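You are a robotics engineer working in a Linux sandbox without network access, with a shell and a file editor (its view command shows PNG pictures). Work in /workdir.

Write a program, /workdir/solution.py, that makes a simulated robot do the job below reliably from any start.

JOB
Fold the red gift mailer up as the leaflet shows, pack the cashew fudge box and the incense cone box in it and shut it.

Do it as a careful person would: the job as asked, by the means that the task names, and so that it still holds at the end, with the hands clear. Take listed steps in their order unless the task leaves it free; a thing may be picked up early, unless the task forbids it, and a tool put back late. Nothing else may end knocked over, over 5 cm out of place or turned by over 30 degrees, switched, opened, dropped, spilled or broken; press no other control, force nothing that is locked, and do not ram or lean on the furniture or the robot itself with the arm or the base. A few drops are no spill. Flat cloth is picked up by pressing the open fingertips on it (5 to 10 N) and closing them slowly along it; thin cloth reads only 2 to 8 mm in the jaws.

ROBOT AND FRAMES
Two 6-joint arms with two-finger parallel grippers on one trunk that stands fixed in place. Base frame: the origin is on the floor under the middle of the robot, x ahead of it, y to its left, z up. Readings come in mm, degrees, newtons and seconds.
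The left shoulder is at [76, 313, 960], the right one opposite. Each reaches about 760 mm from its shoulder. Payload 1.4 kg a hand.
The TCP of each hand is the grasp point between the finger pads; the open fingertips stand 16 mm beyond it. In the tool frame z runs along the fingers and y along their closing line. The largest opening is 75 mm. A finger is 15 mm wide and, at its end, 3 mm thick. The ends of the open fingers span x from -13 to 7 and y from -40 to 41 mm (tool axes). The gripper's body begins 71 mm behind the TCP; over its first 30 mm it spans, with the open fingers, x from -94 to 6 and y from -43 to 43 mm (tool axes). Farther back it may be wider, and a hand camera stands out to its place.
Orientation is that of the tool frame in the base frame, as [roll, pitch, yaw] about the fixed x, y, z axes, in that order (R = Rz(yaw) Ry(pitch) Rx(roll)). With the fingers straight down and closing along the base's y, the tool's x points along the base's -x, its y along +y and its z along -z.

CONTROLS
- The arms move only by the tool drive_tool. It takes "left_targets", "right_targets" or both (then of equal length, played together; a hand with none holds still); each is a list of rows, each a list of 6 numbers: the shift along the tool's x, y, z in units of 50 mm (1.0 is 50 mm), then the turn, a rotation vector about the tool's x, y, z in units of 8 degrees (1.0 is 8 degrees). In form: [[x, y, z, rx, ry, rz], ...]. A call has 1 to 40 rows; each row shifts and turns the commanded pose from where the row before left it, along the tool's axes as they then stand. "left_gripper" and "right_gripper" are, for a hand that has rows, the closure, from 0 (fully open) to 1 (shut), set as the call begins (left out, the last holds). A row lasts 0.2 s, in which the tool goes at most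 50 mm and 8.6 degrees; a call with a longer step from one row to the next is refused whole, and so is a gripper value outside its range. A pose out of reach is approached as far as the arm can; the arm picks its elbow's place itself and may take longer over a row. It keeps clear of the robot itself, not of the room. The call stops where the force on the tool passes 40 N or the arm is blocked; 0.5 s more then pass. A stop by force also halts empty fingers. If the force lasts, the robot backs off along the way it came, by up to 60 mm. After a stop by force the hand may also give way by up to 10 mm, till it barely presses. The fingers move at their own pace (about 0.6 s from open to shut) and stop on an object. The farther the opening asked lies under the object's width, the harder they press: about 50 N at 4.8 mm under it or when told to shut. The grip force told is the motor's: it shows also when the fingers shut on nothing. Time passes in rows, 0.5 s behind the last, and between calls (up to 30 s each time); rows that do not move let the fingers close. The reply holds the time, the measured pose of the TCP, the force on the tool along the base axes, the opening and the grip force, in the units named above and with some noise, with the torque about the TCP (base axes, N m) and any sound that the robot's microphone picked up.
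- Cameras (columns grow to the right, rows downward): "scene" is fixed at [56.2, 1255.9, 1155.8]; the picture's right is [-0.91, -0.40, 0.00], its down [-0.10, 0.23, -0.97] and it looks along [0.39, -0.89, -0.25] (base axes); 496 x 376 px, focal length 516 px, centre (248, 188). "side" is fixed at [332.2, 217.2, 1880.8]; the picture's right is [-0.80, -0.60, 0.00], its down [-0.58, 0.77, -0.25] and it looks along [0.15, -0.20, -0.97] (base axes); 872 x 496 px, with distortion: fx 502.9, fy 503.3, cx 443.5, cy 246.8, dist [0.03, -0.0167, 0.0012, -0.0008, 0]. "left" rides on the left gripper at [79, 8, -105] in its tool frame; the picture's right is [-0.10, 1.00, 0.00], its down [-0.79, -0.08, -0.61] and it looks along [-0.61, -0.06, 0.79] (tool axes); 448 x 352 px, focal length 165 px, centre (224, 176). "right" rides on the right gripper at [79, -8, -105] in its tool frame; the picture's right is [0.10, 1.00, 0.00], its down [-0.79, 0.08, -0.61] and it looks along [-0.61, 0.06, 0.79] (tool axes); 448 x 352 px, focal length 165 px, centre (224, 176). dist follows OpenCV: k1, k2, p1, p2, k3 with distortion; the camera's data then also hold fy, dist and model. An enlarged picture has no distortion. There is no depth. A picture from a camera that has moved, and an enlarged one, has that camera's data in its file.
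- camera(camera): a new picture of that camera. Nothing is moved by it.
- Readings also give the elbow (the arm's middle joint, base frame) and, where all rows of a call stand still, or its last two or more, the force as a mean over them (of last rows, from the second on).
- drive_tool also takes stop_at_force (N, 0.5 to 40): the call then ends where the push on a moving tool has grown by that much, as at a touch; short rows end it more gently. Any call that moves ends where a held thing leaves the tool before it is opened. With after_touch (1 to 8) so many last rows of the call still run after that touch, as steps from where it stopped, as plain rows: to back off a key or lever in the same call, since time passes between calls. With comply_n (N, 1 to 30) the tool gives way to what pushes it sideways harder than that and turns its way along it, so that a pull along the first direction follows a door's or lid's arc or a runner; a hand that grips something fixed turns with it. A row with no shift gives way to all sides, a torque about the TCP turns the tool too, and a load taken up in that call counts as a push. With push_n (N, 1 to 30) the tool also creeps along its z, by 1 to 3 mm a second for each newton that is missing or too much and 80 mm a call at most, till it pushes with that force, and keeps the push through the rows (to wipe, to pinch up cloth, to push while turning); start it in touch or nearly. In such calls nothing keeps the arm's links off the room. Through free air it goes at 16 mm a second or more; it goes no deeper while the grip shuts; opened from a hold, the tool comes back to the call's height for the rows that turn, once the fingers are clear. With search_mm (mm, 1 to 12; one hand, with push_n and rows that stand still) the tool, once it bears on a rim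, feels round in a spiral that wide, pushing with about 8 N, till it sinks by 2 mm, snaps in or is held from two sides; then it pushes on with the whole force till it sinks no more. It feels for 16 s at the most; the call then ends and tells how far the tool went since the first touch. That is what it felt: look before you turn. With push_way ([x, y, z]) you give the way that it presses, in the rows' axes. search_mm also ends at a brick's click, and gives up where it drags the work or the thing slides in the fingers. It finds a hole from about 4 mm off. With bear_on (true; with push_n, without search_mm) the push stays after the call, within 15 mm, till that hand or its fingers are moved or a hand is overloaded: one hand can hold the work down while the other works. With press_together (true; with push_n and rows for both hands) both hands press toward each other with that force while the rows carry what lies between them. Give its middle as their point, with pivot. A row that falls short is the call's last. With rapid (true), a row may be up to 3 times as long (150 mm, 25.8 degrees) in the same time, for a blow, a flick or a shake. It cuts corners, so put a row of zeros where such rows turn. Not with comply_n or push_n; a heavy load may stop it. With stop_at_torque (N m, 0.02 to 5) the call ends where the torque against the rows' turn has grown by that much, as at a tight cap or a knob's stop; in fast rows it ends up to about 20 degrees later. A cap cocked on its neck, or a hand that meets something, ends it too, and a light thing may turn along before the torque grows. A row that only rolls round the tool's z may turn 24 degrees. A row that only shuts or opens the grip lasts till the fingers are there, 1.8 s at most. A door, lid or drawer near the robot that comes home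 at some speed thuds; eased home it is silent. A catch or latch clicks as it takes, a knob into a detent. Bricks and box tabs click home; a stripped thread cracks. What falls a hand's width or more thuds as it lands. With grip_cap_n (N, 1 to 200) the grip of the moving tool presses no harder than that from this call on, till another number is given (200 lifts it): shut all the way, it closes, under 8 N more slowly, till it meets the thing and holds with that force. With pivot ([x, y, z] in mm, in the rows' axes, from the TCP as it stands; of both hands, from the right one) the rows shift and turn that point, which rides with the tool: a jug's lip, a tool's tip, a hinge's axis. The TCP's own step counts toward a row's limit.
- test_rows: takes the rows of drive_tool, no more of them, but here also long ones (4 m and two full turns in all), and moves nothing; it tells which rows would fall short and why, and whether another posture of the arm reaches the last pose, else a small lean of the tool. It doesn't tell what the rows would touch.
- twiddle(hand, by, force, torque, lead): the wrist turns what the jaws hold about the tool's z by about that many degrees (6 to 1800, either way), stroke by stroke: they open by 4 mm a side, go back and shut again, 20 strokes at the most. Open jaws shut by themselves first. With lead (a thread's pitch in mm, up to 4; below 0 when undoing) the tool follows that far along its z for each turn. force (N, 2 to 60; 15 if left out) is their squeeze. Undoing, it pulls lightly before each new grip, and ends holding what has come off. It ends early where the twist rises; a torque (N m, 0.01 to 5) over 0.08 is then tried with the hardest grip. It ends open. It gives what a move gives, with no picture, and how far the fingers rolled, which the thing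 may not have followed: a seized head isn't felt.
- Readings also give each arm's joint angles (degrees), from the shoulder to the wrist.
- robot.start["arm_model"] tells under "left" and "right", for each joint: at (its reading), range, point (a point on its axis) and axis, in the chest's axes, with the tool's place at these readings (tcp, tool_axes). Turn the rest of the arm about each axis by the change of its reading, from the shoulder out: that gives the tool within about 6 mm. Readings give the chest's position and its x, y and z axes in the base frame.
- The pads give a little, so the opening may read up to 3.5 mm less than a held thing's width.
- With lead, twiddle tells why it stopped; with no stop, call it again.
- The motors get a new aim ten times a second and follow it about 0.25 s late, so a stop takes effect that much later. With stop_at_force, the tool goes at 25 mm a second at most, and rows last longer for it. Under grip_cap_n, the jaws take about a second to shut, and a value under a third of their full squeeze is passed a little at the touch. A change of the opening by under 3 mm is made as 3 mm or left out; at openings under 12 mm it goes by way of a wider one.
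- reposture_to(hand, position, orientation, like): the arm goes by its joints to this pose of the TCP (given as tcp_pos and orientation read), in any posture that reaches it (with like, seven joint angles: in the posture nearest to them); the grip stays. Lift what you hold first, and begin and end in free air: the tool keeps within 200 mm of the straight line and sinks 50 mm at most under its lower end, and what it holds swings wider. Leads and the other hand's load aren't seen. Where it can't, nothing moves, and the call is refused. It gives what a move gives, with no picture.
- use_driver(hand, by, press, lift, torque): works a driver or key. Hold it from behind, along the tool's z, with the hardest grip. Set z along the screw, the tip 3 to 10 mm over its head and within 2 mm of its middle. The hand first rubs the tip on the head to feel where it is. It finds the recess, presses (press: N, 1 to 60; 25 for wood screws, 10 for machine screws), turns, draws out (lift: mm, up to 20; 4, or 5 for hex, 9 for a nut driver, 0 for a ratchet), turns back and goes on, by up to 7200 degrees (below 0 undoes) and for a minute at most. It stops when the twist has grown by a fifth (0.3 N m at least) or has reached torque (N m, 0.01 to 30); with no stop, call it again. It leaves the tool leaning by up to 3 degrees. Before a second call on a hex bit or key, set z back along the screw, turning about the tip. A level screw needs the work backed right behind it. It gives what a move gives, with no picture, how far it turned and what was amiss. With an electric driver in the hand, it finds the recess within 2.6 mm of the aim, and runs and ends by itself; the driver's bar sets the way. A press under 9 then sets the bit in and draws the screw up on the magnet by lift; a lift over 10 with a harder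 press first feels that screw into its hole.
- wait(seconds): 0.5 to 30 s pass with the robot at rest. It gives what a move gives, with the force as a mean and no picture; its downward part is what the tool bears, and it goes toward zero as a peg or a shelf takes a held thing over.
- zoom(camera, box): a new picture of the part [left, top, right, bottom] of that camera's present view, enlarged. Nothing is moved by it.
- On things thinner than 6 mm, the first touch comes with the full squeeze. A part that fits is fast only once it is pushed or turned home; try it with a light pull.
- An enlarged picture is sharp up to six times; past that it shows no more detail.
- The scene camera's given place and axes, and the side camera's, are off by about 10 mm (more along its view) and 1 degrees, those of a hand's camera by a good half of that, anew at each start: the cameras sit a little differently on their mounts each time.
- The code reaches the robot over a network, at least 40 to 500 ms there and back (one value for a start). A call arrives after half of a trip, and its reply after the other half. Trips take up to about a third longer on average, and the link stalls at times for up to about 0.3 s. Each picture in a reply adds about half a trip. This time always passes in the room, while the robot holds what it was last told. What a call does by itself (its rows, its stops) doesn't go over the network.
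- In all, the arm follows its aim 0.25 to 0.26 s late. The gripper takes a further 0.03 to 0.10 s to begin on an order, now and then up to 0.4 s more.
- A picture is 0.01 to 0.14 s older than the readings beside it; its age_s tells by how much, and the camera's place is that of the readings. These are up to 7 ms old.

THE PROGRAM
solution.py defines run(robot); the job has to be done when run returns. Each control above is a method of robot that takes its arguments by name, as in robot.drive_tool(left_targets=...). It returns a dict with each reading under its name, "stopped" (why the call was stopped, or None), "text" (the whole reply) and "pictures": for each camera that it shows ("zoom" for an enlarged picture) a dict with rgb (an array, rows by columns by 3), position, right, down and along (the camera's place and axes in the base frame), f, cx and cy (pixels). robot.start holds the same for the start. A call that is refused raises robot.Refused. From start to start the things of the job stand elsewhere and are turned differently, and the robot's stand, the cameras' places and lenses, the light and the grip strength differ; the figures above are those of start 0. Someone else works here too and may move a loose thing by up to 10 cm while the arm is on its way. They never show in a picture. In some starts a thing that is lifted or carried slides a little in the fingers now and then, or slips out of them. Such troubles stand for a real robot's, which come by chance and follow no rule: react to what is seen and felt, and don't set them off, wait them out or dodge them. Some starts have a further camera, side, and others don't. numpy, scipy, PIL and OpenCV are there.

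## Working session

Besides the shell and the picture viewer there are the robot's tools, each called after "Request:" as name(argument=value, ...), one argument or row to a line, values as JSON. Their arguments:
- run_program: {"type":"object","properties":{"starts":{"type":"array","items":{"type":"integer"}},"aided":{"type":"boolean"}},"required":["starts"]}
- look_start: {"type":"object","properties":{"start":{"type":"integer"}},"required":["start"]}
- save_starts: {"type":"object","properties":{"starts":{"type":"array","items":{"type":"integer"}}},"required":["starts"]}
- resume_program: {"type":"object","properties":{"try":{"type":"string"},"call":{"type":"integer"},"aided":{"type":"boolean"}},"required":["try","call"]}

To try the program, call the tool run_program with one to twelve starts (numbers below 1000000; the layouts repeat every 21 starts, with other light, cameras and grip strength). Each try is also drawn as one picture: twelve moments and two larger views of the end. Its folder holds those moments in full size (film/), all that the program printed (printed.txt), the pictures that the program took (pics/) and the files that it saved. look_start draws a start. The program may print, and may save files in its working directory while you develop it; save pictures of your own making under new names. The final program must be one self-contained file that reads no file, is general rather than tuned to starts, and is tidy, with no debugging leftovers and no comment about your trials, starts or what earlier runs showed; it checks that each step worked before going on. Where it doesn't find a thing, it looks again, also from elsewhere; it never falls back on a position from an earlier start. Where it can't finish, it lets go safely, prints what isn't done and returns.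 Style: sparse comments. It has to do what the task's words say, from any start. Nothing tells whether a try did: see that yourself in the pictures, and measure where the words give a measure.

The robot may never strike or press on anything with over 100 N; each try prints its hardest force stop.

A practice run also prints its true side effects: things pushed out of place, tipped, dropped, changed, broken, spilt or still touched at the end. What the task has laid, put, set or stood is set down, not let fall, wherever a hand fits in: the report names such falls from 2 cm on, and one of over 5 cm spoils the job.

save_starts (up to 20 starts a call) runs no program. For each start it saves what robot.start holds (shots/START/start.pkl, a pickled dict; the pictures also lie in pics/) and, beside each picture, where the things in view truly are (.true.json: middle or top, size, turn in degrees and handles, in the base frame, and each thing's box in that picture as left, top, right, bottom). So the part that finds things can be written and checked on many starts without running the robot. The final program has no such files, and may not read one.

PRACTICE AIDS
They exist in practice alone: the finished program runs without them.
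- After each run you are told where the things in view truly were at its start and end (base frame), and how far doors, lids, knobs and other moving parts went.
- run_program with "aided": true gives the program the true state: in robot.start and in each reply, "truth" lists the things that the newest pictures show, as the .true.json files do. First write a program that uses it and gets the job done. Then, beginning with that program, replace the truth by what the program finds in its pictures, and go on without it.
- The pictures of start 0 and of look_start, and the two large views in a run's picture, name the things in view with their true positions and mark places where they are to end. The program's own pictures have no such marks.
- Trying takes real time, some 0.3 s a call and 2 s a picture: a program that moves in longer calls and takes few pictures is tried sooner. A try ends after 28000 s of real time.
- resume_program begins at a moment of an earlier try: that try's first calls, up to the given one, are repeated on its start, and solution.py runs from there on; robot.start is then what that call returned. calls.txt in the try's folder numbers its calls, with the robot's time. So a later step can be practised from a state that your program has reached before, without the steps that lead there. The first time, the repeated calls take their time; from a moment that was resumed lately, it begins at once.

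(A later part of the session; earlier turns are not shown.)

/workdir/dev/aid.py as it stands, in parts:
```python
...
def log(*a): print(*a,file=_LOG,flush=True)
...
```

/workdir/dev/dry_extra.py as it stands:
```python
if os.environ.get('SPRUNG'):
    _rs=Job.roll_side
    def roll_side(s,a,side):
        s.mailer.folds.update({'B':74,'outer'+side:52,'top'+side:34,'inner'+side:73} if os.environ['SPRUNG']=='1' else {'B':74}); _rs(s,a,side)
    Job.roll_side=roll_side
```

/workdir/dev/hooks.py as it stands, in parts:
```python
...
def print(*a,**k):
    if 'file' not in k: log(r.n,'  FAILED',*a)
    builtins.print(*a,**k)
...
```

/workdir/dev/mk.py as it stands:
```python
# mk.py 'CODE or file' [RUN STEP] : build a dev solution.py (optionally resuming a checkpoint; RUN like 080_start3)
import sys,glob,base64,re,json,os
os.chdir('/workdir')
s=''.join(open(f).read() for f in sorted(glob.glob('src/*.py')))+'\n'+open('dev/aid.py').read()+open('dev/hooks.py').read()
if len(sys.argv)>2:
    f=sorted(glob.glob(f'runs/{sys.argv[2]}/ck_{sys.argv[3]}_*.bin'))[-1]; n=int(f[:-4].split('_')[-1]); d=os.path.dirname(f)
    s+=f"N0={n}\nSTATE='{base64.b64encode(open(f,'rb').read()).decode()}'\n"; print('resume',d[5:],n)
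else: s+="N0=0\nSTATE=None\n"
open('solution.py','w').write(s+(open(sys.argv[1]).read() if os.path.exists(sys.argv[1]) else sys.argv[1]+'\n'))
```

```bash
cd /workdir; grep -l -i "thud" runs/*/log.txt; grep -h "left the tool" runs/0[89]*/log.txt | wc -l; grep "FAILED" runs/0[89]*/log.txt | grep -i -E "pack|moved" | cut -c6-140; grep -c "left the tool" runs/093*/log.txt; python3 - <<'E'
import glob,re
for f in sorted(glob.glob('/workdir/runs/0[89]*/log.txt')):
    st=None
    for l in open(f):
        if l.startswith('=='): st=l.split()[1]
        m=re.search(r'look \S+ d(\d+)',l)
        if m and int(m[1])>35: print(f[14:-8],st,l.strip()[:60])
E
```

```text
runs/086_start321/log.txt
38
081_start3/log.txt:417   FAILED pack the cashew fudge box: the box is not in the jaws
081_start3/log.txt:446   FAILED pack the cashew fudge box: the box is not in the jaws
081_start4/log.txt:438   FAILED pack the cashew fudge box: the box is not to be seen
081_start4/log.txt:462   FAILED pack the cashew fudge box: the box is not to be seen
081_start5/log.txt:447   FAILED pack the cashew fudge box: an arm out of reach
081_start7/log.txt:419   FAILED pack the cashew fudge box: a move is beyond the right arm's reach
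082_start111/log.txt:418   FAILED pack the cashew fudge box: the box does not lie well in the mailer
082_start119/log.txt:443   FAILED pack the incense cone box: the box is not in the jaws
082_start119/log.txt:456   FAILED pack the incense cone box: the mailer does not look as expected
082_start119/log.txt:462   FAILED pack the incense cone box: the mailer does not look as expected
082_start124/log.txt:444   FAILED pack the cashew fudge box: the box does not lie well in the mailer
082_start124/log.txt:468   FAILED pack the cashew fudge box: an arm falls short
082_start124/log.txt:492   FAILED pack the incense cone box: an arm falls short
082_start124/log.txt:509   FAILED pack the incense cone box: an arm falls short
082_start124/log.txt:526   FAILED pack the incense cone box: an arm falls short
082_start125/log.txt:403   FAILED pack the cashew fudge box: the box does not lie well in the mailer
082_start125/log.txt:434   FAILED pack the cashew fudge box: a place is beyond the right arm's reach
082_start125/log.txt:484   FAILED pack the cashew fudge box: a place is beyond the right arm's reach
085_start227/log.txt:48   FAILED find the blank: the blank has been moved
086_start316/log.txt:423   FAILED pack the incense cone box: the box is not in the mailer
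086_start316/log.txt:448   FAILED pack the incense cone box: the box is not to be seen
086_start321/log.txt:444   FAILED pack the cashew fudge box: the box is not in the jaws
086_start333/log.txt:49   FAILED find the blank: the blank has been moved
093_start433/log.txt:433   FAILED pack the cashew fudge box: the box is not in the jaws
runs/093_start325/log.txt:1
runs/093_start420/log.txt:1
runs/093_start421/log.txt:2
runs/093_start422/log.txt:1
runs/093_start423/log.txt:0
runs/093_start425/log.txt:1
runs/093_start426/log.txt:1
runs/093_start433/log.txt:0
runs/093_start435/log.txt:1
runs/093_start436/log.txt:0
runs/093_start438/log.txt:1
runs/093_start440/log.txt:0
081_start7 19 717  look 418,167,-4 d50 q81 lid=79 tuck=99 VIS F:84/89 earF
082_start106 1 77  look 459,191,6 d50 q92
082_start111 1 66  look 412,156,-32 d92 q96
082_start113 1 65  look 430,150,-23 d62 q95
082_start114 1 78  look 376,286,-100 d38 q96
082_start114 1 103  look 422,172,-22 d52 q95
082_start115 1 72  look 424,156,-27 d75 q98
082_start116 5 159  look 407,454,-4 d283 q79 F=17 earFL=-0 earFR=0 VIS tuck
082_start119 15 456  look 215,-56,-122 d288 q0 VIS F:90/83 B:90/84 off410 ti
082_start119 15 462  look 145,26,-118 d282 q0 VIS F:90/83 B:90/84 off515 til
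082_start121 1 66  look 418,150,-28 d82 q95
082_start124 1 65  look 444,155,-24 d61 q96
082_start124 14 480  look 287,235,-100 d134 q78
082_start125 14 445  look 399,248,-85 d59 q85
085_start210 1 68  look 510,204,-39 d67 q92
085_start212 1 65  look 513,260,41 d40 q91
085_start213 1 65  look 444,162,-17 d36 q94
085_start217 1 69  look 444,163,-17 d37 q95
085_start218 1 64  look 435,160,-21 d47 q95
085_start228 1 78  look 423,140,-31 d97 q92
085_start229 1 65  look 470,184,-23 d74 q89
085_start229 1 77  look 419,191,-19 d41 q94
085_start229 1 89  look 402,196,-12 d44 q95
086_start316 1 72  look 464,189,9 d61 q91
086_start317 1 65  look 498,298,23 d85 q91
086_start320 1 64  look 523,283,-31 d39 q95
086_start320 1 76  look 471,204,-19 d71 q95
086_start321 1 67  look 414,152,-31 d90 q97
086_start323 1 62  look 433,157,-20 d46 q96
086_start324 1 66  look 454,385,-97 d64 q88
086_start324 1 91  look 433,169,-20 d45 q94
086_start325 1 78  look 433,165,-22 d55 q93
086_start331 1 66  look 421,150,-27 d78 q92
086_start333 1 139  look 424,156,-24 d65 q94
093_start325 1 78  look 431,161,-23 d59 q94
093_start420 1 65  look 470,208,-35 d108 q95
093_start421 1 74  look 456,188,4 d46 q94
093_start422 1 64  look 509,275,16 d44 q90
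093_start423 1 65  look 446,162,-17 d36 q94
093_start426 1 65  look 406,145,-37 d114 q97
093_start435 1 79  look 435,142,-31 d90 q94
093_start436 1 65  look 424,160,-22 d58 q95
093_start438 1 80  look 428,154,-24 d67 q92
```

```bash
cd /workdir; PERT=1 FROM=14 python3 dev/dry.py 1 13 2>&1 | tail; python3 dev/mk.py 'TRIES=4'
```

```text
1 pick cost 151 tilt 34 [436. 167.] -118
```

Request:
run_program(
  starts=[508,511,512,513,515,516,518,521,523,505,522,517],
  aided=true,
)

```text
start 508: the program ran to its end; ended at 1103 s after 608 calls; force stops 0; side effects: none; picture: runs/095_start508/film.png
truly, at the start (base frame, mm): red gift mailer middle [405.0, 277.0, 741.0], turned -39.0 degrees; cashew fudge box middle [380.0, -206.0, 753.0], turned 1.0 degrees; red gift mailer inside top [407.0, 280.0, 743.0], turned -39.0 degrees; incense cone box middle [376.0, -113.0, 752.0], turned 6.0 degrees; red gift mailer left front ear middle [248.0, 285.0, 741.0], turned to -0.0 degrees (shut 90.0, open 0.0); red gift mailer front wall middle [347.0, 204.0, 741.0], turned to 0.0 degrees (shut 90.0, open 0.0); red gift mailer left outer wall middle [300.0, 361.0, 741.0], turned to 0.0 degrees (shut 90.0, open 0.0); red gift mailer left wall top middle [273.0, 383.0, 741.0], turned to 0.0 degrees (shut 90.0, open 0.0); red gift mailer left inner wall middle [246.0, 405.0, 741.0], turned to 0.0 degrees (shut 90.0, open 0.0); red gift mailer left back ear middle [364.0, 428.0, 741.0], turned to 0.0 degrees (shut 90.0, open 0.0); red gift mailer back wall middle [464.0, 349.0, 741.0], turned to -0.0 degrees (shut 90.0, open 0.0); red gift mailer right front ear middle [446.0, 125.0, 741.0], turned to -0.0 degrees (shut 90.0, open 0.0); red gift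 mailer right outer wall middle [510.0, 192.0, 741.0], turned to 0.0 degrees (shut 90.0, open 0.0); gold gift tray middle [378.0, -161.0, 746.0], turned 3.0 degrees; red gift mailer right wall top middle [537.0, 170.0, 741.0], turned to 0.0 degrees (shut 90.0, open 0.0); red gift mailer left lid wing middle [432.0, 493.0, 741.0], turned to 0.0 degrees (shut 90.0, open 0.0)
truly, at the end (base frame, mm): red gift mailer middle [423.0, 198.0, 741.0], turned -10.0 degrees; cashew fudge box middle [445.0, 227.0, 752.0], turned 170.0 degrees; red gift mailer inside top [424.0, 202.0, 743.0], turned -10.0 degrees; incense cone box middle [431.0, 169.0, 751.0], turned 172.0 degrees; red gift mailer left wall top middle [325.0, 214.0, 805.0], turned to 90.2 degrees (shut 90.0, open 0.0); red gift mailer left back ear middle [330.0, 247.0, 771.0], turned to 89.6 degrees (shut 90.0, open 0.0); red gift mailer left lid wing middle [334.0, 213.0, 779.0], turned to 93.5 degrees (shut 90.0, open 0.0); red gift mailer left outer wall middle [321.0, 215.0, 773.0], turned to 89.6 degrees (shut 90.0, open 0.0); red gift mailer left inner wall middle [328.0, 214.0, 773.0], turned to 89.1 degrees (shut 90.0, open 0.0); red gift mailer left front ear middle [319.0, 181.0, 772.0], turned to 89.5 degrees (shut 90.0, open 0.0); red gift mailer lid middle [423.0, 198.0, 802.0], turned to 91.0 degrees (shut 90.0, open 0.0); red gift mailer back wall middle [434.0, 258.0, 773.0], turned to 91.2 degrees (shut 90.0, open 0.0); red gift mailer tuck flap middle [413.0, 140.0, 772.0], turned to 88.6 degrees (shut 90.0, open 0.0); red gift mailer front wall middle [413.0, 137.0, 773.0], turned to 89.2 degrees (shut 90.0, open 0.0); gold gift tray middle [388.0, -151.0, 746.0], turned 4.0 degrees; red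 gift mailer right wall top middle [522.0, 181.0, 805.0], turned to 89.6 degrees (shut 90.0, open 0.0)
truly, parts that move: red gift mailer left front ear turns from 90 (shut) to 0 (open) degrees: -0 at the start, -46.3 to 168.4 on the way, 89.5 at the end; red gift mailer front wall turns from 90 (shut) to 0 (open) degrees: 0 at the start, 0 to 154.3 on the way, 89.2 at the end; red gift mailer left outer wall turns from 90 (shut) to 0 (open) degrees: 0 at the start, 0 to 90.4 on the way, 89.6 at the end; red gift mailer left wall top turns from 90 (shut) to 0 (open) degrees: 0 at the start, 0 to 99.4 on the way, 90.2 at the end; red gift mailer left inner wall turns from 90 (shut) to 0 (open) degrees: 0 at the start, 0 to 107.9 on the way, 89.1 at the end; red gift mailer left back ear turns from 90 (shut) to 0 (open) degrees: 0 at the start, -71.8 to 157.6 on the way, 89.6 at the end; red gift mailer back wall turns from 90 (shut) to 0 (open) degrees: -0 at the start, -0 to 162.1 on the way, 91.2 at the end; red gift mailer right front ear turns from 90 (shut) to 0 (open) degrees: -0 at the start, -46.3 to 169.8 on the way, 89.5 at the end

start 511: the program ran to its end; ended at 1240 s after 616 calls; force stops 0; side effects: none; picture: runs/095_start511/film.png
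truly, at the start (base frame, mm): red gift mailer middle [498.0, 224.0, 741.0], turned -60.0 degrees; cashew fudge box middle [391.0, -28.0, 753.0], turned 169.0 degrees; red gift mailer inside top [502.0, 226.0, 743.0], turned -60.0 degrees; incense cone box middle [376.0, -120.0, 752.0], turned 174.0 degrees; red gift mailer left front ear middle [355.0, 288.0, 741.0], turned to -0.0 degrees (shut 90.0, open 0.0); red gift mailer front wall middle [418.0, 177.0, 741.0], turned to 0.0 degrees (shut 90.0, open 0.0); red gift mailer left outer wall middle [431.0, 341.0, 741.0], turned to 0.0 degrees (shut 90.0, open 0.0); red gift mailer left wall top middle [413.0, 371.0, 741.0], turned to 0.0 degrees (shut 90.0, open 0.0); red gift mailer left inner wall middle [396.0, 400.0, 741.0], turned to 0.0 degrees (shut 90.0, open 0.0); red gift mailer right front ear middle [483.0, 68.0, 741.0], turned to -0.0 degrees (shut 90.0, open 0.0); red gift mailer left back ear middle [514.0, 380.0, 741.0], turned to 0.0 degrees (shut 90.0, open 0.0); red gift mailer back wall middle [579.0, 270.0, 741.0], turned to -0.0 degrees (shut 90.0, open 0.0); red gift mailer right outer wall middle [566.0, 107.0, 741.0], turned to 0.0 degrees (shut 90.0, open 0.0); red gift mailer right wall top middle [583.0, 77.0, 741.0], turned to 0.0 degrees (shut 90.0, open 0.0); gold gift tray middle [384.0, -72.0, 746.0], turned 171.0 degrees; red gift mailer left lid wing middle [601.0, 417.0, 741.0], turned to 0.0 degrees (shut 90.0, open 0.0)
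truly, at the end (base frame, mm): red gift mailer middle [430.0, 192.0, 741.0], turned -10.0 degrees; cashew fudge box middle [445.0, 222.0, 752.0], turned -10.0 degrees; red gift mailer inside top [430.0, 196.0, 743.0], turned -10.0 degrees; incense cone box middle [434.0, 163.0, 751.0], turned -8.0 degrees; red gift mailer left wall top middle [331.0, 210.0, 805.0], turned to 90.4 degrees (shut 90.0, open 0.0); red gift mailer left back ear middle [337.0, 243.0, 771.0], turned to 89.6 degrees (shut 90.0, open 0.0); red gift mailer left lid wing middle [342.0, 208.0, 779.0], turned to 96.7 degrees (shut 90.0, open 0.0); red gift mailer left outer wall middle [328.0, 210.0, 773.0], turned to 89.6 degrees (shut 90.0, open 0.0); red gift mailer left inner wall middle [335.0, 209.0, 773.0], turned to 89.0 degrees (shut 90.0, open 0.0); red gift mailer left front ear middle [325.0, 176.0, 772.0], turned to 89.5 degrees (shut 90.0, open 0.0); red gift mailer lid middle [430.0, 192.0, 802.0], turned to 91.2 degrees (shut 90.0, open 0.0); red gift mailer back wall middle [441.0, 252.0, 773.0], turned to 91.0 degrees (shut 90.0, open 0.0); red gift mailer tuck flap middle [419.0, 134.0, 772.0], turned to 88.4 degrees (shut 90.0, open 0.0); red gift mailer front wall middle [419.0, 131.0, 773.0], turned to 89.3 degrees (shut 90.0, open 0.0); red gift mailer right wall top middle [528.0, 174.0, 804.0], turned to 90.7 degrees (shut 90.0, open 0.0); red gift mailer right lid wing middle [517.0, 176.0, 779.0], turned to 97.2 degrees (shut 90.0, open 0.0)
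truly, parts that move: red gift mailer left front ear turns from 90 (shut) to 0 (open) degrees: -0 at the start, -49.6 to 163.8 on the way, 89.5 at the end; red gift mailer front wall turns from 90 (shut) to 0 (open) degrees: 0 at the start, 0 to 154.3 on the way, 89.3 at the end; red gift mailer left outer wall turns from 90 (shut) to 0 (open) degrees: 0 at the start, 0 to 90.4 on the way, 89.6 at the end; red gift mailer left wall top turns from 90 (shut) to 0 (open) degrees: 0 at the start, 0 to 99.5 on the way, 90.4 at the end; red gift mailer left inner wall turns from 90 (shut) to 0 (open) degrees: 0 at the start, 0 to 108.2 on the way, 89 at the end; red gift mailer right front ear turns from 90 (shut) to 0 (open) degrees: -0 at the start, -49.6 to 157.2 on the way, 89.5 at the end; red gift mailer left back ear turns from 90 (shut) to 0 (open) degrees: 0 at the start, -76.7 to 160.2 on the way, 89.6 at the end; red gift mailer back wall turns from 90 (shut) to 0 (open) degrees: -0 at the start, -0 to 162.9 on the way, 91 at the end

start 512: the program ran to its end; ended at 1282 s after 613 calls; force stops 0; side effects: none; picture: runs/095_start512/film.png
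truly, at the start (base frame, mm): red gift mailer middle [449.0, 131.0, 741.0], turned -61.0 degrees; cashew fudge box middle [326.0, -264.0, 753.0], turned -93.0 degrees; red gift mailer inside top [452.0, 133.0, 743.0], turned -61.0 degrees; incense cone box middle [419.0, -266.0, 752.0], turned -88.0 degrees; red gift mailer front wall middle [368.0, 85.0, 741.0], turned to 0.0 degrees (shut 90.0, open 0.0); red gift mailer left front ear middle [306.0, 197.0, 741.0], turned to -0.0 degrees (shut 90.0, open 0.0); red gift mailer left outer wall middle [382.0, 248.0, 741.0], turned to 0.0 degrees (shut 90.0, open 0.0); red gift mailer left wall top middle [365.0, 279.0, 741.0], turned to 0.0 degrees (shut 90.0, open 0.0); red gift mailer left inner wall middle [348.0, 309.0, 741.0], turned to 0.0 degrees (shut 90.0, open 0.0); red gift mailer right front ear middle [432.0, -25.0, 741.0], turned to -0.0 degrees (shut 90.0, open 0.0); red gift mailer left back ear middle [466.0, 287.0, 741.0], turned to 0.0 degrees (shut 90.0, open 0.0); red gift mailer back wall middle [530.0, 177.0, 741.0], turned to -0.0 degrees (shut 90.0, open 0.0); red gift mailer right outer wall middle [515.0, 13.0, 741.0], turned to 0.0 degrees (shut 90.0, open 0.0); red gift mailer right wall top middle [532.0, -17.0, 741.0], turned to 0.0 degrees (shut 90.0, open 0.0); gold gift tray middle [371.0, -265.0, 746.0], turned -91.0 degrees; red gift mailer right back ear middle [591.0, 65.0, 741.0], turned to 0.0 degrees (shut 90.0, open 0.0)
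truly, at the end (base frame, mm): red gift mailer middle [434.0, 191.0, 741.0], turned -12.0 degrees; cashew fudge box middle [449.0, 222.0, 752.0], turned -12.0 degrees; red gift mailer inside top [435.0, 195.0, 743.0], turned -12.0 degrees; incense cone box middle [436.0, 164.0, 751.0], turned 169.0 degrees; red gift mailer left wall top middle [336.0, 212.0, 805.0], turned to 89.8 degrees (shut 90.0, open 0.0); red gift mailer left back ear middle [343.0, 244.0, 771.0], turned to 89.6 degrees (shut 90.0, open 0.0); red gift mailer left lid wing middle [346.0, 210.0, 779.0], turned to 95.8 degrees (shut 90.0, open 0.0); red gift mailer left outer wall middle [332.0, 212.0, 773.0], turned to 89.6 degrees (shut 90.0, open 0.0); red gift mailer left inner wall middle [339.0, 211.0, 774.0], turned to 89.5 degrees (shut 90.0, open 0.0); red gift mailer left front ear middle [329.0, 178.0, 772.0], turned to 89.5 degrees (shut 90.0, open 0.0); red gift mailer lid middle [434.0, 192.0, 802.0], turned to 91.1 degrees (shut 90.0, open 0.0); gold gift tray middle [372.0, -265.0, 746.0], turned -91.0 degrees; red gift mailer back wall middle [446.0, 251.0, 773.0], turned to 91.1 degrees (shut 90.0, open 0.0); red gift mailer tuck flap middle [422.0, 134.0, 772.0], turned to 88.5 degrees (shut 90.0, open 0.0); red gift mailer front wall middle [421.0, 131.0, 773.0], turned to 89.3 degrees (shut 90.0, open 0.0); red gift mailer right wall top middle [532.0, 171.0, 805.0], turned to 90.1 degrees (shut 90.0, open 0.0)
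truly, parts that move: red gift mailer front wall turns from 90 (shut) to 0 (open) degrees: 0 at the start, 0 to 152.9 on the way, 89.3 at the end; red gift mailer left front ear turns from 90 (shut) to 0 (open) degrees: -0 at the start, -49.3 to 167.4 on the way, 89.5 at the end; red gift mailer left outer wall turns from 90 (shut) to 0 (open) degrees: 0 at the start, 0 to 90.4 on the way, 89.6 at the end; red gift mailer left wall top turns from 90 (shut) to 0 (open) degrees: 0 at the start, 0 to 99.6 on the way, 89.8 at the end; red gift mailer left inner wall turns from 90 (shut) to 0 (open) degrees: 0 at the start, 0 to 106.7 on the way, 89.5 at the end; red gift mailer right front ear turns from 90 (shut) to 0 (open) degrees: -0 at the start, -49.3 to 160.6 on the way, 89.5 at the end; red gift mailer left back ear turns from 90 (shut) to 0 (open) degrees: 0 at the start, -70.3 to 157.9 on the way, 89.6 at the end; red gift mailer back wall turns from 90 (shut) to 0 (open) degrees: -0 at the start, -0 to 161.1 on the way, 91.1 at the end

start 513: the program ran to its end; ended at 1174 s after 636 calls; force stops 0; side effects: none; picture: runs/095_start513/film.png
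truly, at the start (base frame, mm): red gift mailer middle [415.0, 355.0, 741.0], turned -148.0 degrees; cashew fudge box middle [334.0, -117.0, 753.0], turned -99.0 degrees; red gift mailer inside top [417.0, 351.0, 743.0], turned -148.0 degrees; incense cone box middle [427.0, -128.0, 752.0], turned -94.0 degrees; gold gift tray middle [379.0, -122.0, 746.0], turned -97.0 degrees; red gift mailer right outer wall middle [300.0, 284.0, 741.0], turned to 0.0 degrees (shut 90.0, open 0.0); red gift mailer right wall top middle [270.0, 266.0, 741.0], turned to 0.0 degrees (shut 90.0, open 0.0); red gift mailer right inner wall middle [241.0, 248.0, 741.0], turned to 0.0 degrees (shut 90.0, open 0.0); red gift mailer right back ear middle [355.0, 210.0, 741.0], turned to 0.0 degrees (shut 90.0, open 0.0); red gift mailer right front ear middle [258.0, 366.0, 741.0], turned to -0.0 degrees (shut 90.0, open 0.0); red gift mailer right lid wing middle [414.0, 136.0, 741.0], turned to 0.0 degrees (shut 90.0, open 0.0); red gift mailer back wall middle [464.0, 275.0, 741.0], turned to -0.0 degrees (shut 90.0, open 0.0); red gift mailer front wall middle [366.0, 434.0, 741.0], turned to 0.0 degrees (shut 90.0, open 0.0); red gift mailer lid middle [512.0, 198.0, 741.0], turned to 0.0 degrees (shut 90.0, open 0.0); red gift mailer left outer wall middle [530.0, 426.0, 741.0], turned to 0.0 degrees (shut 90.0, open 0.0); red gift mailer tuck flap middle [558.0, 123.0, 741.0], turned to -0.0 degrees (shut 90.0, open 0.0)
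truly, at the end (base frame, mm): red gift mailer middle [442.0, 195.0, 741.0], turned -10.0 degrees; cashew fudge box middle [455.0, 224.0, 752.0], turned -9.0 degrees; red gift mailer inside top [443.0, 199.0, 743.0], turned -10.0 degrees; incense cone box middle [447.0, 166.0, 751.0], turned -8.0 degrees; red gift mailer left wall top middle [343.0, 212.0, 805.0], turned to 90.1 degrees (shut 90.0, open 0.0); red gift mailer left back ear middle [349.0, 245.0, 771.0], turned to 89.6 degrees (shut 90.0, open 0.0); red gift mailer left lid wing middle [353.0, 211.0, 779.0], turned to 94.5 degrees (shut 90.0, open 0.0); red gift mailer left outer wall middle [340.0, 213.0, 773.0], turned to 89.6 degrees (shut 90.0, open 0.0); red gift mailer left inner wall middle [347.0, 212.0, 773.0], turned to 89.3 degrees (shut 90.0, open 0.0); red gift mailer left front ear middle [337.0, 178.0, 772.0], turned to 89.5 degrees (shut 90.0, open 0.0); red gift mailer lid middle [442.0, 195.0, 802.0], turned to 91.0 degrees (shut 90.0, open 0.0); red gift mailer back wall middle [453.0, 255.0, 773.0], turned to 91.2 degrees (shut 90.0, open 0.0); red gift mailer tuck flap middle [432.0, 137.0, 772.0], turned to 88.6 degrees (shut 90.0, open 0.0); red gift mailer front wall middle [431.0, 134.0, 773.0], turned to 89.2 degrees (shut 90.0, open 0.0); gold gift tray middle [379.0, -122.0, 746.0], turned -97.0 degrees; red gift mailer right wall top middle [541.0, 177.0, 805.0], turned to 89.4 degrees (shut 90.0, open 0.0)
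truly, parts that move: red gift mailer right outer wall turns from 90 (shut) to 0 (open) degrees: 0 at the start, 0 to 90.4 on the way, 89.6 at the end; red gift mailer right wall top turns from 90 (shut) to 0 (open) degrees: 0 at the start, 0 to 98.7 on the way, 89.4 at the end; red gift mailer right inner wall turns from 90 (shut) to 0 (open) degrees: 0 at the start, 0 to 109.6 on the way, 89.9 at the end; red gift mailer right back ear turns from 90 (shut) to 0 (open) degrees: 0 at the start, -68.2 to 154.6 on the way, 89.5 at the end; red gift mailer right front ear turns from 90 (shut) to 0 (open) degrees: -0 at the start, -39.3 to 165.6 on the way, 89.5 at the end; red gift mailer right lid wing turns from 90 (shut) to 0 (open) degrees: 0 at the start, 0 to 172 on the way, 94.4 at the end; red gift mailer back wall turns from 90 (shut) to 0 (open) degrees: -0 at the start, -0 to 158.5 on the way, 91.2 at the end; red gift mailer front wall turns from 90 (shut) to 0 (open) degrees: 0 at the start, 0 to 151.3 on the way, 89.2 at the end

start 515: the program ran to its end; ended at 1104 s after 631 calls; force stops 0; side effects: none; picture: runs/095_start515/film.png
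truly, at the start (base frame, mm): red gift mailer middle [390.0, 39.0, 741.0], turned -13.0 degrees; cashew fudge box middle [333.0, -386.0, 753.0], turned -77.0 degrees; red gift mailer inside top [391.0, 43.0, 743.0], turned -13.0 degrees; incense cone box middle [423.0, -362.0, 752.0], turned -72.0 degrees; red gift mailer left lid wing middle [321.0, 246.0, 741.0], turned to 0.0 degrees (shut 90.0, open 0.0); red gift mailer tuck flap middle [453.0, 304.0, 741.0], turned to -0.0 degrees (shut 90.0, open 0.0); red gift mailer lid middle [433.0, 219.0, 741.0], turned to 0.0 degrees (shut 90.0, open 0.0); gold gift tray middle [377.0, -374.0, 746.0], turned -75.0 degrees; red gift mailer left back ear middle [287.0, 158.0, 741.0], turned to 0.0 degrees (shut 90.0, open 0.0); red gift mailer front wall middle [369.0, -51.0, 741.0], turned to 0.0 degrees (shut 90.0, open 0.0); red gift mailer back wall middle [412.0, 130.0, 741.0], turned to -0.0 degrees (shut 90.0, open 0.0); red gift mailer left front ear middle [245.0, -21.0, 741.0], turned to -0.0 degrees (shut 90.0, open 0.0); red gift mailer right front ear middle [493.0, -79.0, 741.0], turned to -0.0 degrees (shut 90.0, open 0.0); red gift mailer right lid wing middle [545.0, 193.0, 741.0], turned to 0.0 degrees (shut 90.0, open 0.0); red gift mailer left wall top middle [225.0, 78.0, 741.0], turned to -0.0 degrees (shut 90.0, open 0.0); red gift mailer left outer wall middle [259.0, 70.0, 741.0], turned to -0.0 degrees (shut 90.0, open 0.0)
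truly, at the end (base frame, mm): red gift mailer middle [426.0, 197.0, 741.0], turned -10.0 degrees; cashew fudge box middle [440.0, 225.0, 752.0], turned 171.0 degrees; red gift mailer inside top [426.0, 201.0, 743.0], turned -10.0 degrees; incense cone box middle [421.0, 168.0, 751.0], turned 173.0 degrees; red gift mailer left wall top middle [327.0, 214.0, 805.0], turned to 88.9 degrees (shut 90.0, open 0.0); red gift mailer left back ear middle [333.0, 247.0, 771.0], turned to 89.6 degrees (shut 90.0, open 0.0); red gift mailer left lid wing middle [337.0, 213.0, 779.0], turned to 94.1 degrees (shut 90.0, open 0.0); red gift mailer left outer wall middle [324.0, 215.0, 773.0], turned to 89.6 degrees (shut 90.0, open 0.0); red gift mailer left inner wall middle [331.0, 214.0, 774.0], turned to 90.5 degrees (shut 90.0, open 0.0); red gift mailer left front ear middle [321.0, 180.0, 772.0], turned to 89.5 degrees (shut 90.0, open 0.0); red gift mailer lid middle [426.0, 198.0, 802.0], turned to 91.0 degrees (shut 90.0, open 0.0); red gift mailer back wall middle [436.0, 257.0, 773.0], turned to 91.2 degrees (shut 90.0, open 0.0); gold gift tray middle [377.0, -375.0, 746.0], turned -75.0 degrees; red gift mailer tuck flap middle [416.0, 139.0, 772.0], turned to 88.6 degrees (shut 90.0, open 0.0); red gift mailer front wall middle [415.0, 136.0, 773.0], turned to 89.2 degrees (shut 90.0, open 0.0); red gift mailer right wall top middle [525.0, 180.0, 805.0], turned to 89.0 degrees (shut 90.0, open 0.0)
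truly, parts that move: red gift mailer left lid wing turns from 90 (shut) to 0 (open) degrees: 0 at the start, 0 to 172 on the way, 94.1 at the end; red gift mailer tuck flap turns from 90 (shut) to 0 (open) degrees: -0 at the start, -0.5 to 123.3 on the way, 88.6 at the end; red gift mailer lid turns from 90 (shut) to 0 (open) degrees: 0 at the start, -7.7 to 91 on the way, 91 at the end; red gift mailer left back ear turns from 90 (shut) to 0 (open) degrees: 0 at the start, -67.3 to 156.9 on the way, 89.6 at the end; red gift mailer front wall turns from 90 (shut) to 0 (open) degrees: 0 at the start, 0 to 154.8 on the way, 89.2 at the end; red gift mailer back wall turns from 90 (shut) to 0 (open) degrees: -0 at the start, -0 to 159.7 on the way, 91.2 at the end; red gift mailer left front ear turns from 90 (shut) to 0 (open) degrees: -0 at the start, -47.5 to 166.2 on the way, 89.5 at the end; red gift mailer right front ear turns from 90 (shut) to 0 (open) degrees: -0 at the start, -47.5 to 164.4 on the way, 89.5 at the end
pack the incense cone box: no free way for the right arm

start 516: the program ran to its end; ended at 1066 s after 616 calls; force stops 0; side effects: none; picture: runs/095_start516/film.png
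truly, at the start (base frame, mm): red gift mailer middle [490.0, 243.0, 741.0], turned -59.0 degrees; cashew fudge box middle [441.0, -263.0, 753.0], turned 52.0 degrees; red gift mailer inside top [494.0, 245.0, 743.0], turned -59.0 degrees; incense cone box middle [365.0, -209.0, 752.0], turned 57.0 degrees; red gift mailer front wall middle [410.0, 196.0, 741.0], turned to 0.0 degrees (shut 90.0, open 0.0); red gift mailer left front ear middle [346.0, 306.0, 741.0], turned to -0.0 degrees (shut 90.0, open 0.0); red gift mailer left outer wall middle [421.0, 359.0, 741.0], turned to 0.0 degrees (shut 90.0, open 0.0); red gift mailer right front ear middle [476.0, 87.0, 741.0], turned to -0.0 degrees (shut 90.0, open 0.0); gold gift tray middle [404.0, -237.0, 746.0], turned 54.0 degrees; red gift mailer left wall top middle [404.0, 389.0, 741.0], turned to 0.0 degrees (shut 90.0, open 0.0); red gift mailer right outer wall middle [559.0, 127.0, 741.0], turned to 0.0 degrees (shut 90.0, open 0.0); red gift mailer back wall middle [570.0, 290.0, 741.0], turned to -0.0 degrees (shut 90.0, open 0.0); red gift mailer left inner wall middle [386.0, 419.0, 741.0], turned to 0.0 degrees (shut 90.0, open 0.0); red gift mailer left back ear middle [504.0, 399.0, 741.0], turned to 0.0 degrees (shut 90.0, open 0.0); red gift mailer right wall top middle [576.0, 97.0, 741.0], turned to 0.0 degrees (shut 90.0, open 0.0); red gift mailer right back ear middle [634.0, 180.0, 741.0], turned to 0.0 degrees (shut 90.0, open 0.0)
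truly, at the end (base frame, mm): red gift mailer middle [422.0, 201.0, 741.0], turned -9.0 degrees; cashew fudge box middle [429.0, 230.0, 752.0], turned 172.0 degrees; incense cone box middle [426.0, 173.0, 751.0], turned 173.0 degrees; red gift mailer left wall top middle [323.0, 216.0, 804.0], turned to 90.6 degrees (shut 90.0, open 0.0); red gift mailer left back ear middle [328.0, 249.0, 771.0], turned to 89.6 degrees (shut 90.0, open 0.0); red gift mailer left lid wing middle [333.0, 215.0, 779.0], turned to 95.7 degrees (shut 90.0, open 0.0); red gift mailer left outer wall middle [320.0, 217.0, 773.0], turned to 89.6 degrees (shut 90.0, open 0.0); red gift mailer left inner wall middle [327.0, 216.0, 773.0], turned to 88.7 degrees (shut 90.0, open 0.0); red gift mailer left front ear middle [318.0, 182.0, 772.0], turned to 89.5 degrees (shut 90.0, open 0.0); red gift mailer lid middle [422.0, 202.0, 802.0], turned to 91.0 degrees (shut 90.0, open 0.0); red gift mailer back wall middle [431.0, 262.0, 773.0], turned to 91.2 degrees (shut 90.0, open 0.0); gold gift tray middle [405.0, -237.0, 746.0], turned 54.0 degrees; red gift mailer tuck flap middle [413.0, 143.0, 772.0], turned to 88.6 degrees (shut 90.0, open 0.0); red gift mailer front wall middle [413.0, 140.0, 773.0], turned to 89.2 degrees (shut 90.0, open 0.0); red gift mailer right wall top middle [521.0, 186.0, 805.0], turned to 90.2 degrees (shut 90.0, open 0.0); red gift mailer right lid wing middle [511.0, 188.0, 779.0], turned to 95.7 degrees (shut 90.0, open 0.0)
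truly, parts that move: red gift mailer front wall turns from 90 (shut) to 0 (open) degrees: 0 at the start, 0 to 152.1 on the way, 89.2 at the end; red gift mailer left front ear turns from 90 (shut) to 0 (open) degrees: -0 at the start, -43.2 to 167.7 on the way, 89.5 at the end; red gift mailer left outer wall turns from 90 (shut) to 0 (open) degrees: 0 at the start, 0 to 90.4 on the way, 89.6 at the end; red gift mailer right front ear turns from 90 (shut) to 0 (open) degrees: -0 at the start, -43.2 to 166 on the way, 89.5 at the end; red gift mailer left wall top turns from 90 (shut) to 0 (open) degrees: 0 at the start, 0 to 99 on the way, 90.6 at the end; red gift mailer right outer wall turns from 90 (shut) to 0 (open) degrees: 0 at the start, 0 to 90.4 on the way, 89.6 at the end; red gift mailer back wall turns from 90 (shut) to 0 (open) degrees: -0 at the start, -0 to 158.3 on the way, 91.2 at the end; red gift mailer left inner wall turns from 90 (shut) to 0 (open) degrees: 0 at the start, 0 to 109.3 on the way, 88.7 at the end

start 518: the program ran to its end; ended at 1152 s after 596 calls; force stops 0; side effects: none; picture: runs/095_start518/film.png
truly, at the start (base frame, mm): red gift mailer middle [395.0, 202.0, 741.0], turned 0.0 degrees; cashew fudge box middle [389.0, -85.0, 753.0], turned 72.0 degrees; red gift mailer inside top [395.0, 206.0, 743.0], turned 0.0 degrees; incense cone box middle [300.0, -59.0, 752.0], turned 77.0 degrees; red gift mailer left back ear middle [268.0, 294.0, 741.0], turned to 0.0 degrees (shut 90.0, open 0.0); red gift mailer left outer wall middle [260.0, 203.0, 741.0], turned to -0.0 degrees (shut 90.0, open 0.0); red gift mailer left wall top middle [225.0, 203.0, 741.0], turned to -0.0 degrees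 (shut 90.0, open 0.0); red gift mailer back wall middle [395.0, 295.0, 741.0], turned to -0.0 degrees (shut 90.0, open 0.0); red gift mailer left inner wall middle [191.0, 203.0, 741.0], turned to -0.0 degrees (shut 90.0, open 0.0); red gift mailer left lid wing middle [280.0, 388.0, 741.0], turned to 0.0 degrees (shut 90.0, open 0.0); red gift mailer left front ear middle [267.0, 111.0, 741.0], turned to -0.0 degrees (shut 90.0, open 0.0); red gift mailer lid middle [396.0, 387.0, 741.0], turned to 0.0 degrees (shut 90.0, open 0.0); red gift mailer front wall middle [395.0, 109.0, 741.0], turned to 0.0 degrees (shut 90.0, open 0.0); red gift mailer right back ear middle [523.0, 293.0, 741.0], turned to 0.0 degrees (shut 90.0, open 0.0); red gift mailer tuck flap middle [396.0, 474.0, 741.0], turned to -0.0 degrees (shut 90.0, open 0.0); red gift mailer right outer wall middle [530.0, 202.0, 741.0], turned to 0.0 degrees (shut 90.0, open 0.0)
truly, at the end (base frame, mm): red gift mailer middle [438.0, 194.0, 741.0], turned -11.0 degrees; cashew fudge box middle [453.0, 222.0, 752.0], turned 170.0 degrees; red gift mailer inside top [439.0, 198.0, 743.0], turned -11.0 degrees; incense cone box middle [443.0, 166.0, 751.0], turned 171.0 degrees; red gift mailer left wall top middle [339.0, 214.0, 805.0], turned to 89.8 degrees (shut 90.0, open 0.0); red gift mailer left back ear middle [346.0, 246.0, 771.0], turned to 89.6 degrees (shut 90.0, open 0.0); red gift mailer left lid wing middle [350.0, 212.0, 779.0], turned to 95.6 degrees (shut 90.0, open 0.0); red gift mailer left outer wall middle [336.0, 214.0, 773.0], turned to 89.6 degrees (shut 90.0, open 0.0); red gift mailer left inner wall middle [343.0, 213.0, 774.0], turned to 89.5 degrees (shut 90.0, open 0.0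); red gift mailer left front ear middle [333.0, 180.0, 772.0], turned to 89.5 degrees (shut 90.0, open 0.0); red gift mailer lid middle [438.0, 195.0, 802.0], turned to 91.0 degrees (shut 90.0, open 0.0); red gift mailer back wall middle [449.0, 254.0, 773.0], turned to 91.2 degrees (shut 90.0, open 0.0); red gift mailer tuck flap middle [426.0, 137.0, 772.0], turned to 88.6 degrees (shut 90.0, open 0.0); red gift mailer front wall middle [426.0, 134.0, 773.0], turned to 89.2 degrees (shut 90.0, open 0.0); gold gift tray middle [350.0, -69.0, 746.0], turned 74.0 degrees; red gift mailer right wall top middle [536.0, 175.0, 805.0], turned to 90.1 degrees (shut 90.0, open 0.0)
truly, parts that move: red gift mailer left back ear turns from 90 (shut) to 0 (open) degrees: 0 at the start, -69.5 to 148.7 on the way, 89.6 at the end; red gift mailer left outer wall turns from 90 (shut) to 0 (open) degrees: -0 at the start, -0 to 90.4 on the way, 89.6 at the end; red gift mailer left wall top turns from 90 (shut) to 0 (open) degrees: -0 at the start, -0 to 99.4 on the way, 89.8 at the end; red gift mailer back wall turns from 90 (shut) to 0 (open) degrees: -0 at the start, -0 to 161.6 on the way, 91.2 at the end; red gift mailer left inner wall turns from 90 (shut) to 0 (open) degrees: -0 at the start, -0 to 107.6 on the way, 89.5 at the end; red gift mailer left lid wing turns from 90 (shut) to 0 (open) degrees: 0 at the start, 0 to 172 on the way, 95.6 at the end; red gift mailer left front ear turns from 90 (shut) to 0 (open) degrees: -0 at the start, -46.6 to 160.1 on the way, 89.5 at the end; red gift mailer lid turns from 90 (shut) to 0 (open) degrees: 0 at the start, -8 to 91 on the way, 91 at the end

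start 521: the program ran to its end; ended at 1138 s after 613 calls; force stops 0; side effects: none; picture: runs/095_start521/film.png
truly, at the start (base frame, mm): red gift mailer middle [481.0, 208.0, 741.0], turned 26.0 degrees; cashew fudge box middle [409.0, -124.0, 753.0], turned -176.0 degrees; red gift mailer inside top [480.0, 212.0, 743.0], turned 26.0 degrees; incense cone box middle [418.0, -217.0, 752.0], turned -171.0 degrees; red gift mailer left back ear middle [327.0, 236.0, 741.0], turned to 0.0 degrees (shut 90.0, open 0.0); gold gift tray middle [413.0, -169.0, 746.0], turned -174.0 degrees; red gift mailer left outer wall middle [360.0, 150.0, 741.0], turned to 0.0 degrees (shut 90.0, open 0.0); red gift mailer left wall top middle [328.0, 135.0, 741.0], turned to 0.0 degrees (shut 90.0, open 0.0); red gift mailer left inner wall middle [297.0, 120.0, 741.0], turned to 0.0 degrees (shut 90.0, open 0.0); red gift mailer left lid wing middle [297.0, 325.0, 741.0], turned to 0.0 degrees (shut 90.0, open 0.0); red gift mailer back wall middle [441.0, 292.0, 741.0], turned to -0.0 degrees (shut 90.0, open 0.0); red gift mailer left front ear middle [406.0, 70.0, 741.0], turned to -0.0 degrees (shut 90.0, open 0.0); red gift mailer lid middle [402.0, 374.0, 741.0], turned to 0.0 degrees (shut 90.0, open 0.0); red gift mailer front wall middle [522.0, 124.0, 741.0], turned to 0.0 degrees (shut 90.0, open 0.0); red gift mailer tuck flap middle [364.0, 454.0, 741.0], turned to -0.0 degrees (shut 90.0, open 0.0); red gift mailer right back ear middle [557.0, 346.0, 741.0], turned to 0.0 degrees (shut 90.0, open 0.0)
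truly, at the end (base frame, mm): red gift mailer middle [445.0, 198.0, 741.0], turned -9.0 degrees; cashew fudge box middle [454.0, 226.0, 752.0], turned -9.0 degrees; red gift mailer inside top [446.0, 202.0, 743.0], turned -9.0 degrees; incense cone box middle [449.0, 168.0, 751.0], turned -9.0 degrees; red gift mailer left wall top middle [347.0, 214.0, 805.0], turned to 89.8 degrees (shut 90.0, open 0.0); red gift mailer left back ear middle [352.0, 247.0, 771.0], turned to 89.6 degrees (shut 90.0, open 0.0); red gift mailer left lid wing middle [357.0, 213.0, 779.0], turned to 95.0 degrees (shut 90.0, open 0.0); red gift mailer left outer wall middle [343.0, 215.0, 773.0], turned to 89.6 degrees (shut 90.0, open 0.0); red gift mailer left inner wall middle [350.0, 214.0, 774.0], turned to 89.5 degrees (shut 90.0, open 0.0); red gift mailer left front ear middle [341.0, 180.0, 772.0], turned to 89.5 degrees (shut 90.0, open 0.0); red gift mailer lid middle [445.0, 198.0, 802.0], turned to 91.0 degrees (shut 90.0, open 0.0); red gift mailer back wall middle [455.0, 258.0, 773.0], turned to 91.2 degrees (shut 90.0, open 0.0); gold gift tray middle [413.0, -169.0, 746.0], turned -174.0 degrees; red gift mailer tuck flap middle [436.0, 140.0, 772.0], turned to 88.6 degrees (shut 90.0, open 0.0); red gift mailer front wall middle [435.0, 137.0, 773.0], turned to 89.2 degrees (shut 90.0, open 0.0); red gift mailer right wall top middle [544.0, 181.0, 805.0], turned to 90.0 degrees (shut 90.0, open 0.0)
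truly, parts that move: red gift mailer left back ear turns from 90 (shut) to 0 (open) degrees: 0 at the start, -71 to 156.8 on the way, 89.6 at the end; red gift mailer left outer wall turns from 90 (shut) to 0 (open) degrees: 0 at the start, 0 to 90.4 on the way, 89.6 at the end; red gift mailer left wall top turns from 90 (shut) to 0 (open) degrees: 0 at the start, 0 to 99.3 on the way, 89.8 at the end; red gift mailer left inner wall turns from 90 (shut) to 0 (open) degrees: 0 at the start, 0 to 106.6 on the way, 89.5 at the end; red gift mailer left lid wing turns from 90 (shut) to 0 (open) degrees: 0 at the start, 0 to 172 on the way, 95 at the end; red gift mailer back wall turns from 90 (shut) to 0 (open) degrees: -0 at the start, -0 to 161.2 on the way, 91.2 at the end; red gift mailer left front ear turns from 90 (shut) to 0 (open) degrees: -0 at the start, -36.8 to 165 on the way, 89.5 at the end; red gift mailer lid turns from 90 (shut) to 0 (open) degrees: 0 at the start, -6.6 to 91 on the way, 91 at the end

start 523: the program ran to its end; ended at 1101 s after 636 calls; force stops 1, the hardest at 40 N; side effects: none; picture: runs/095_start523/film.png
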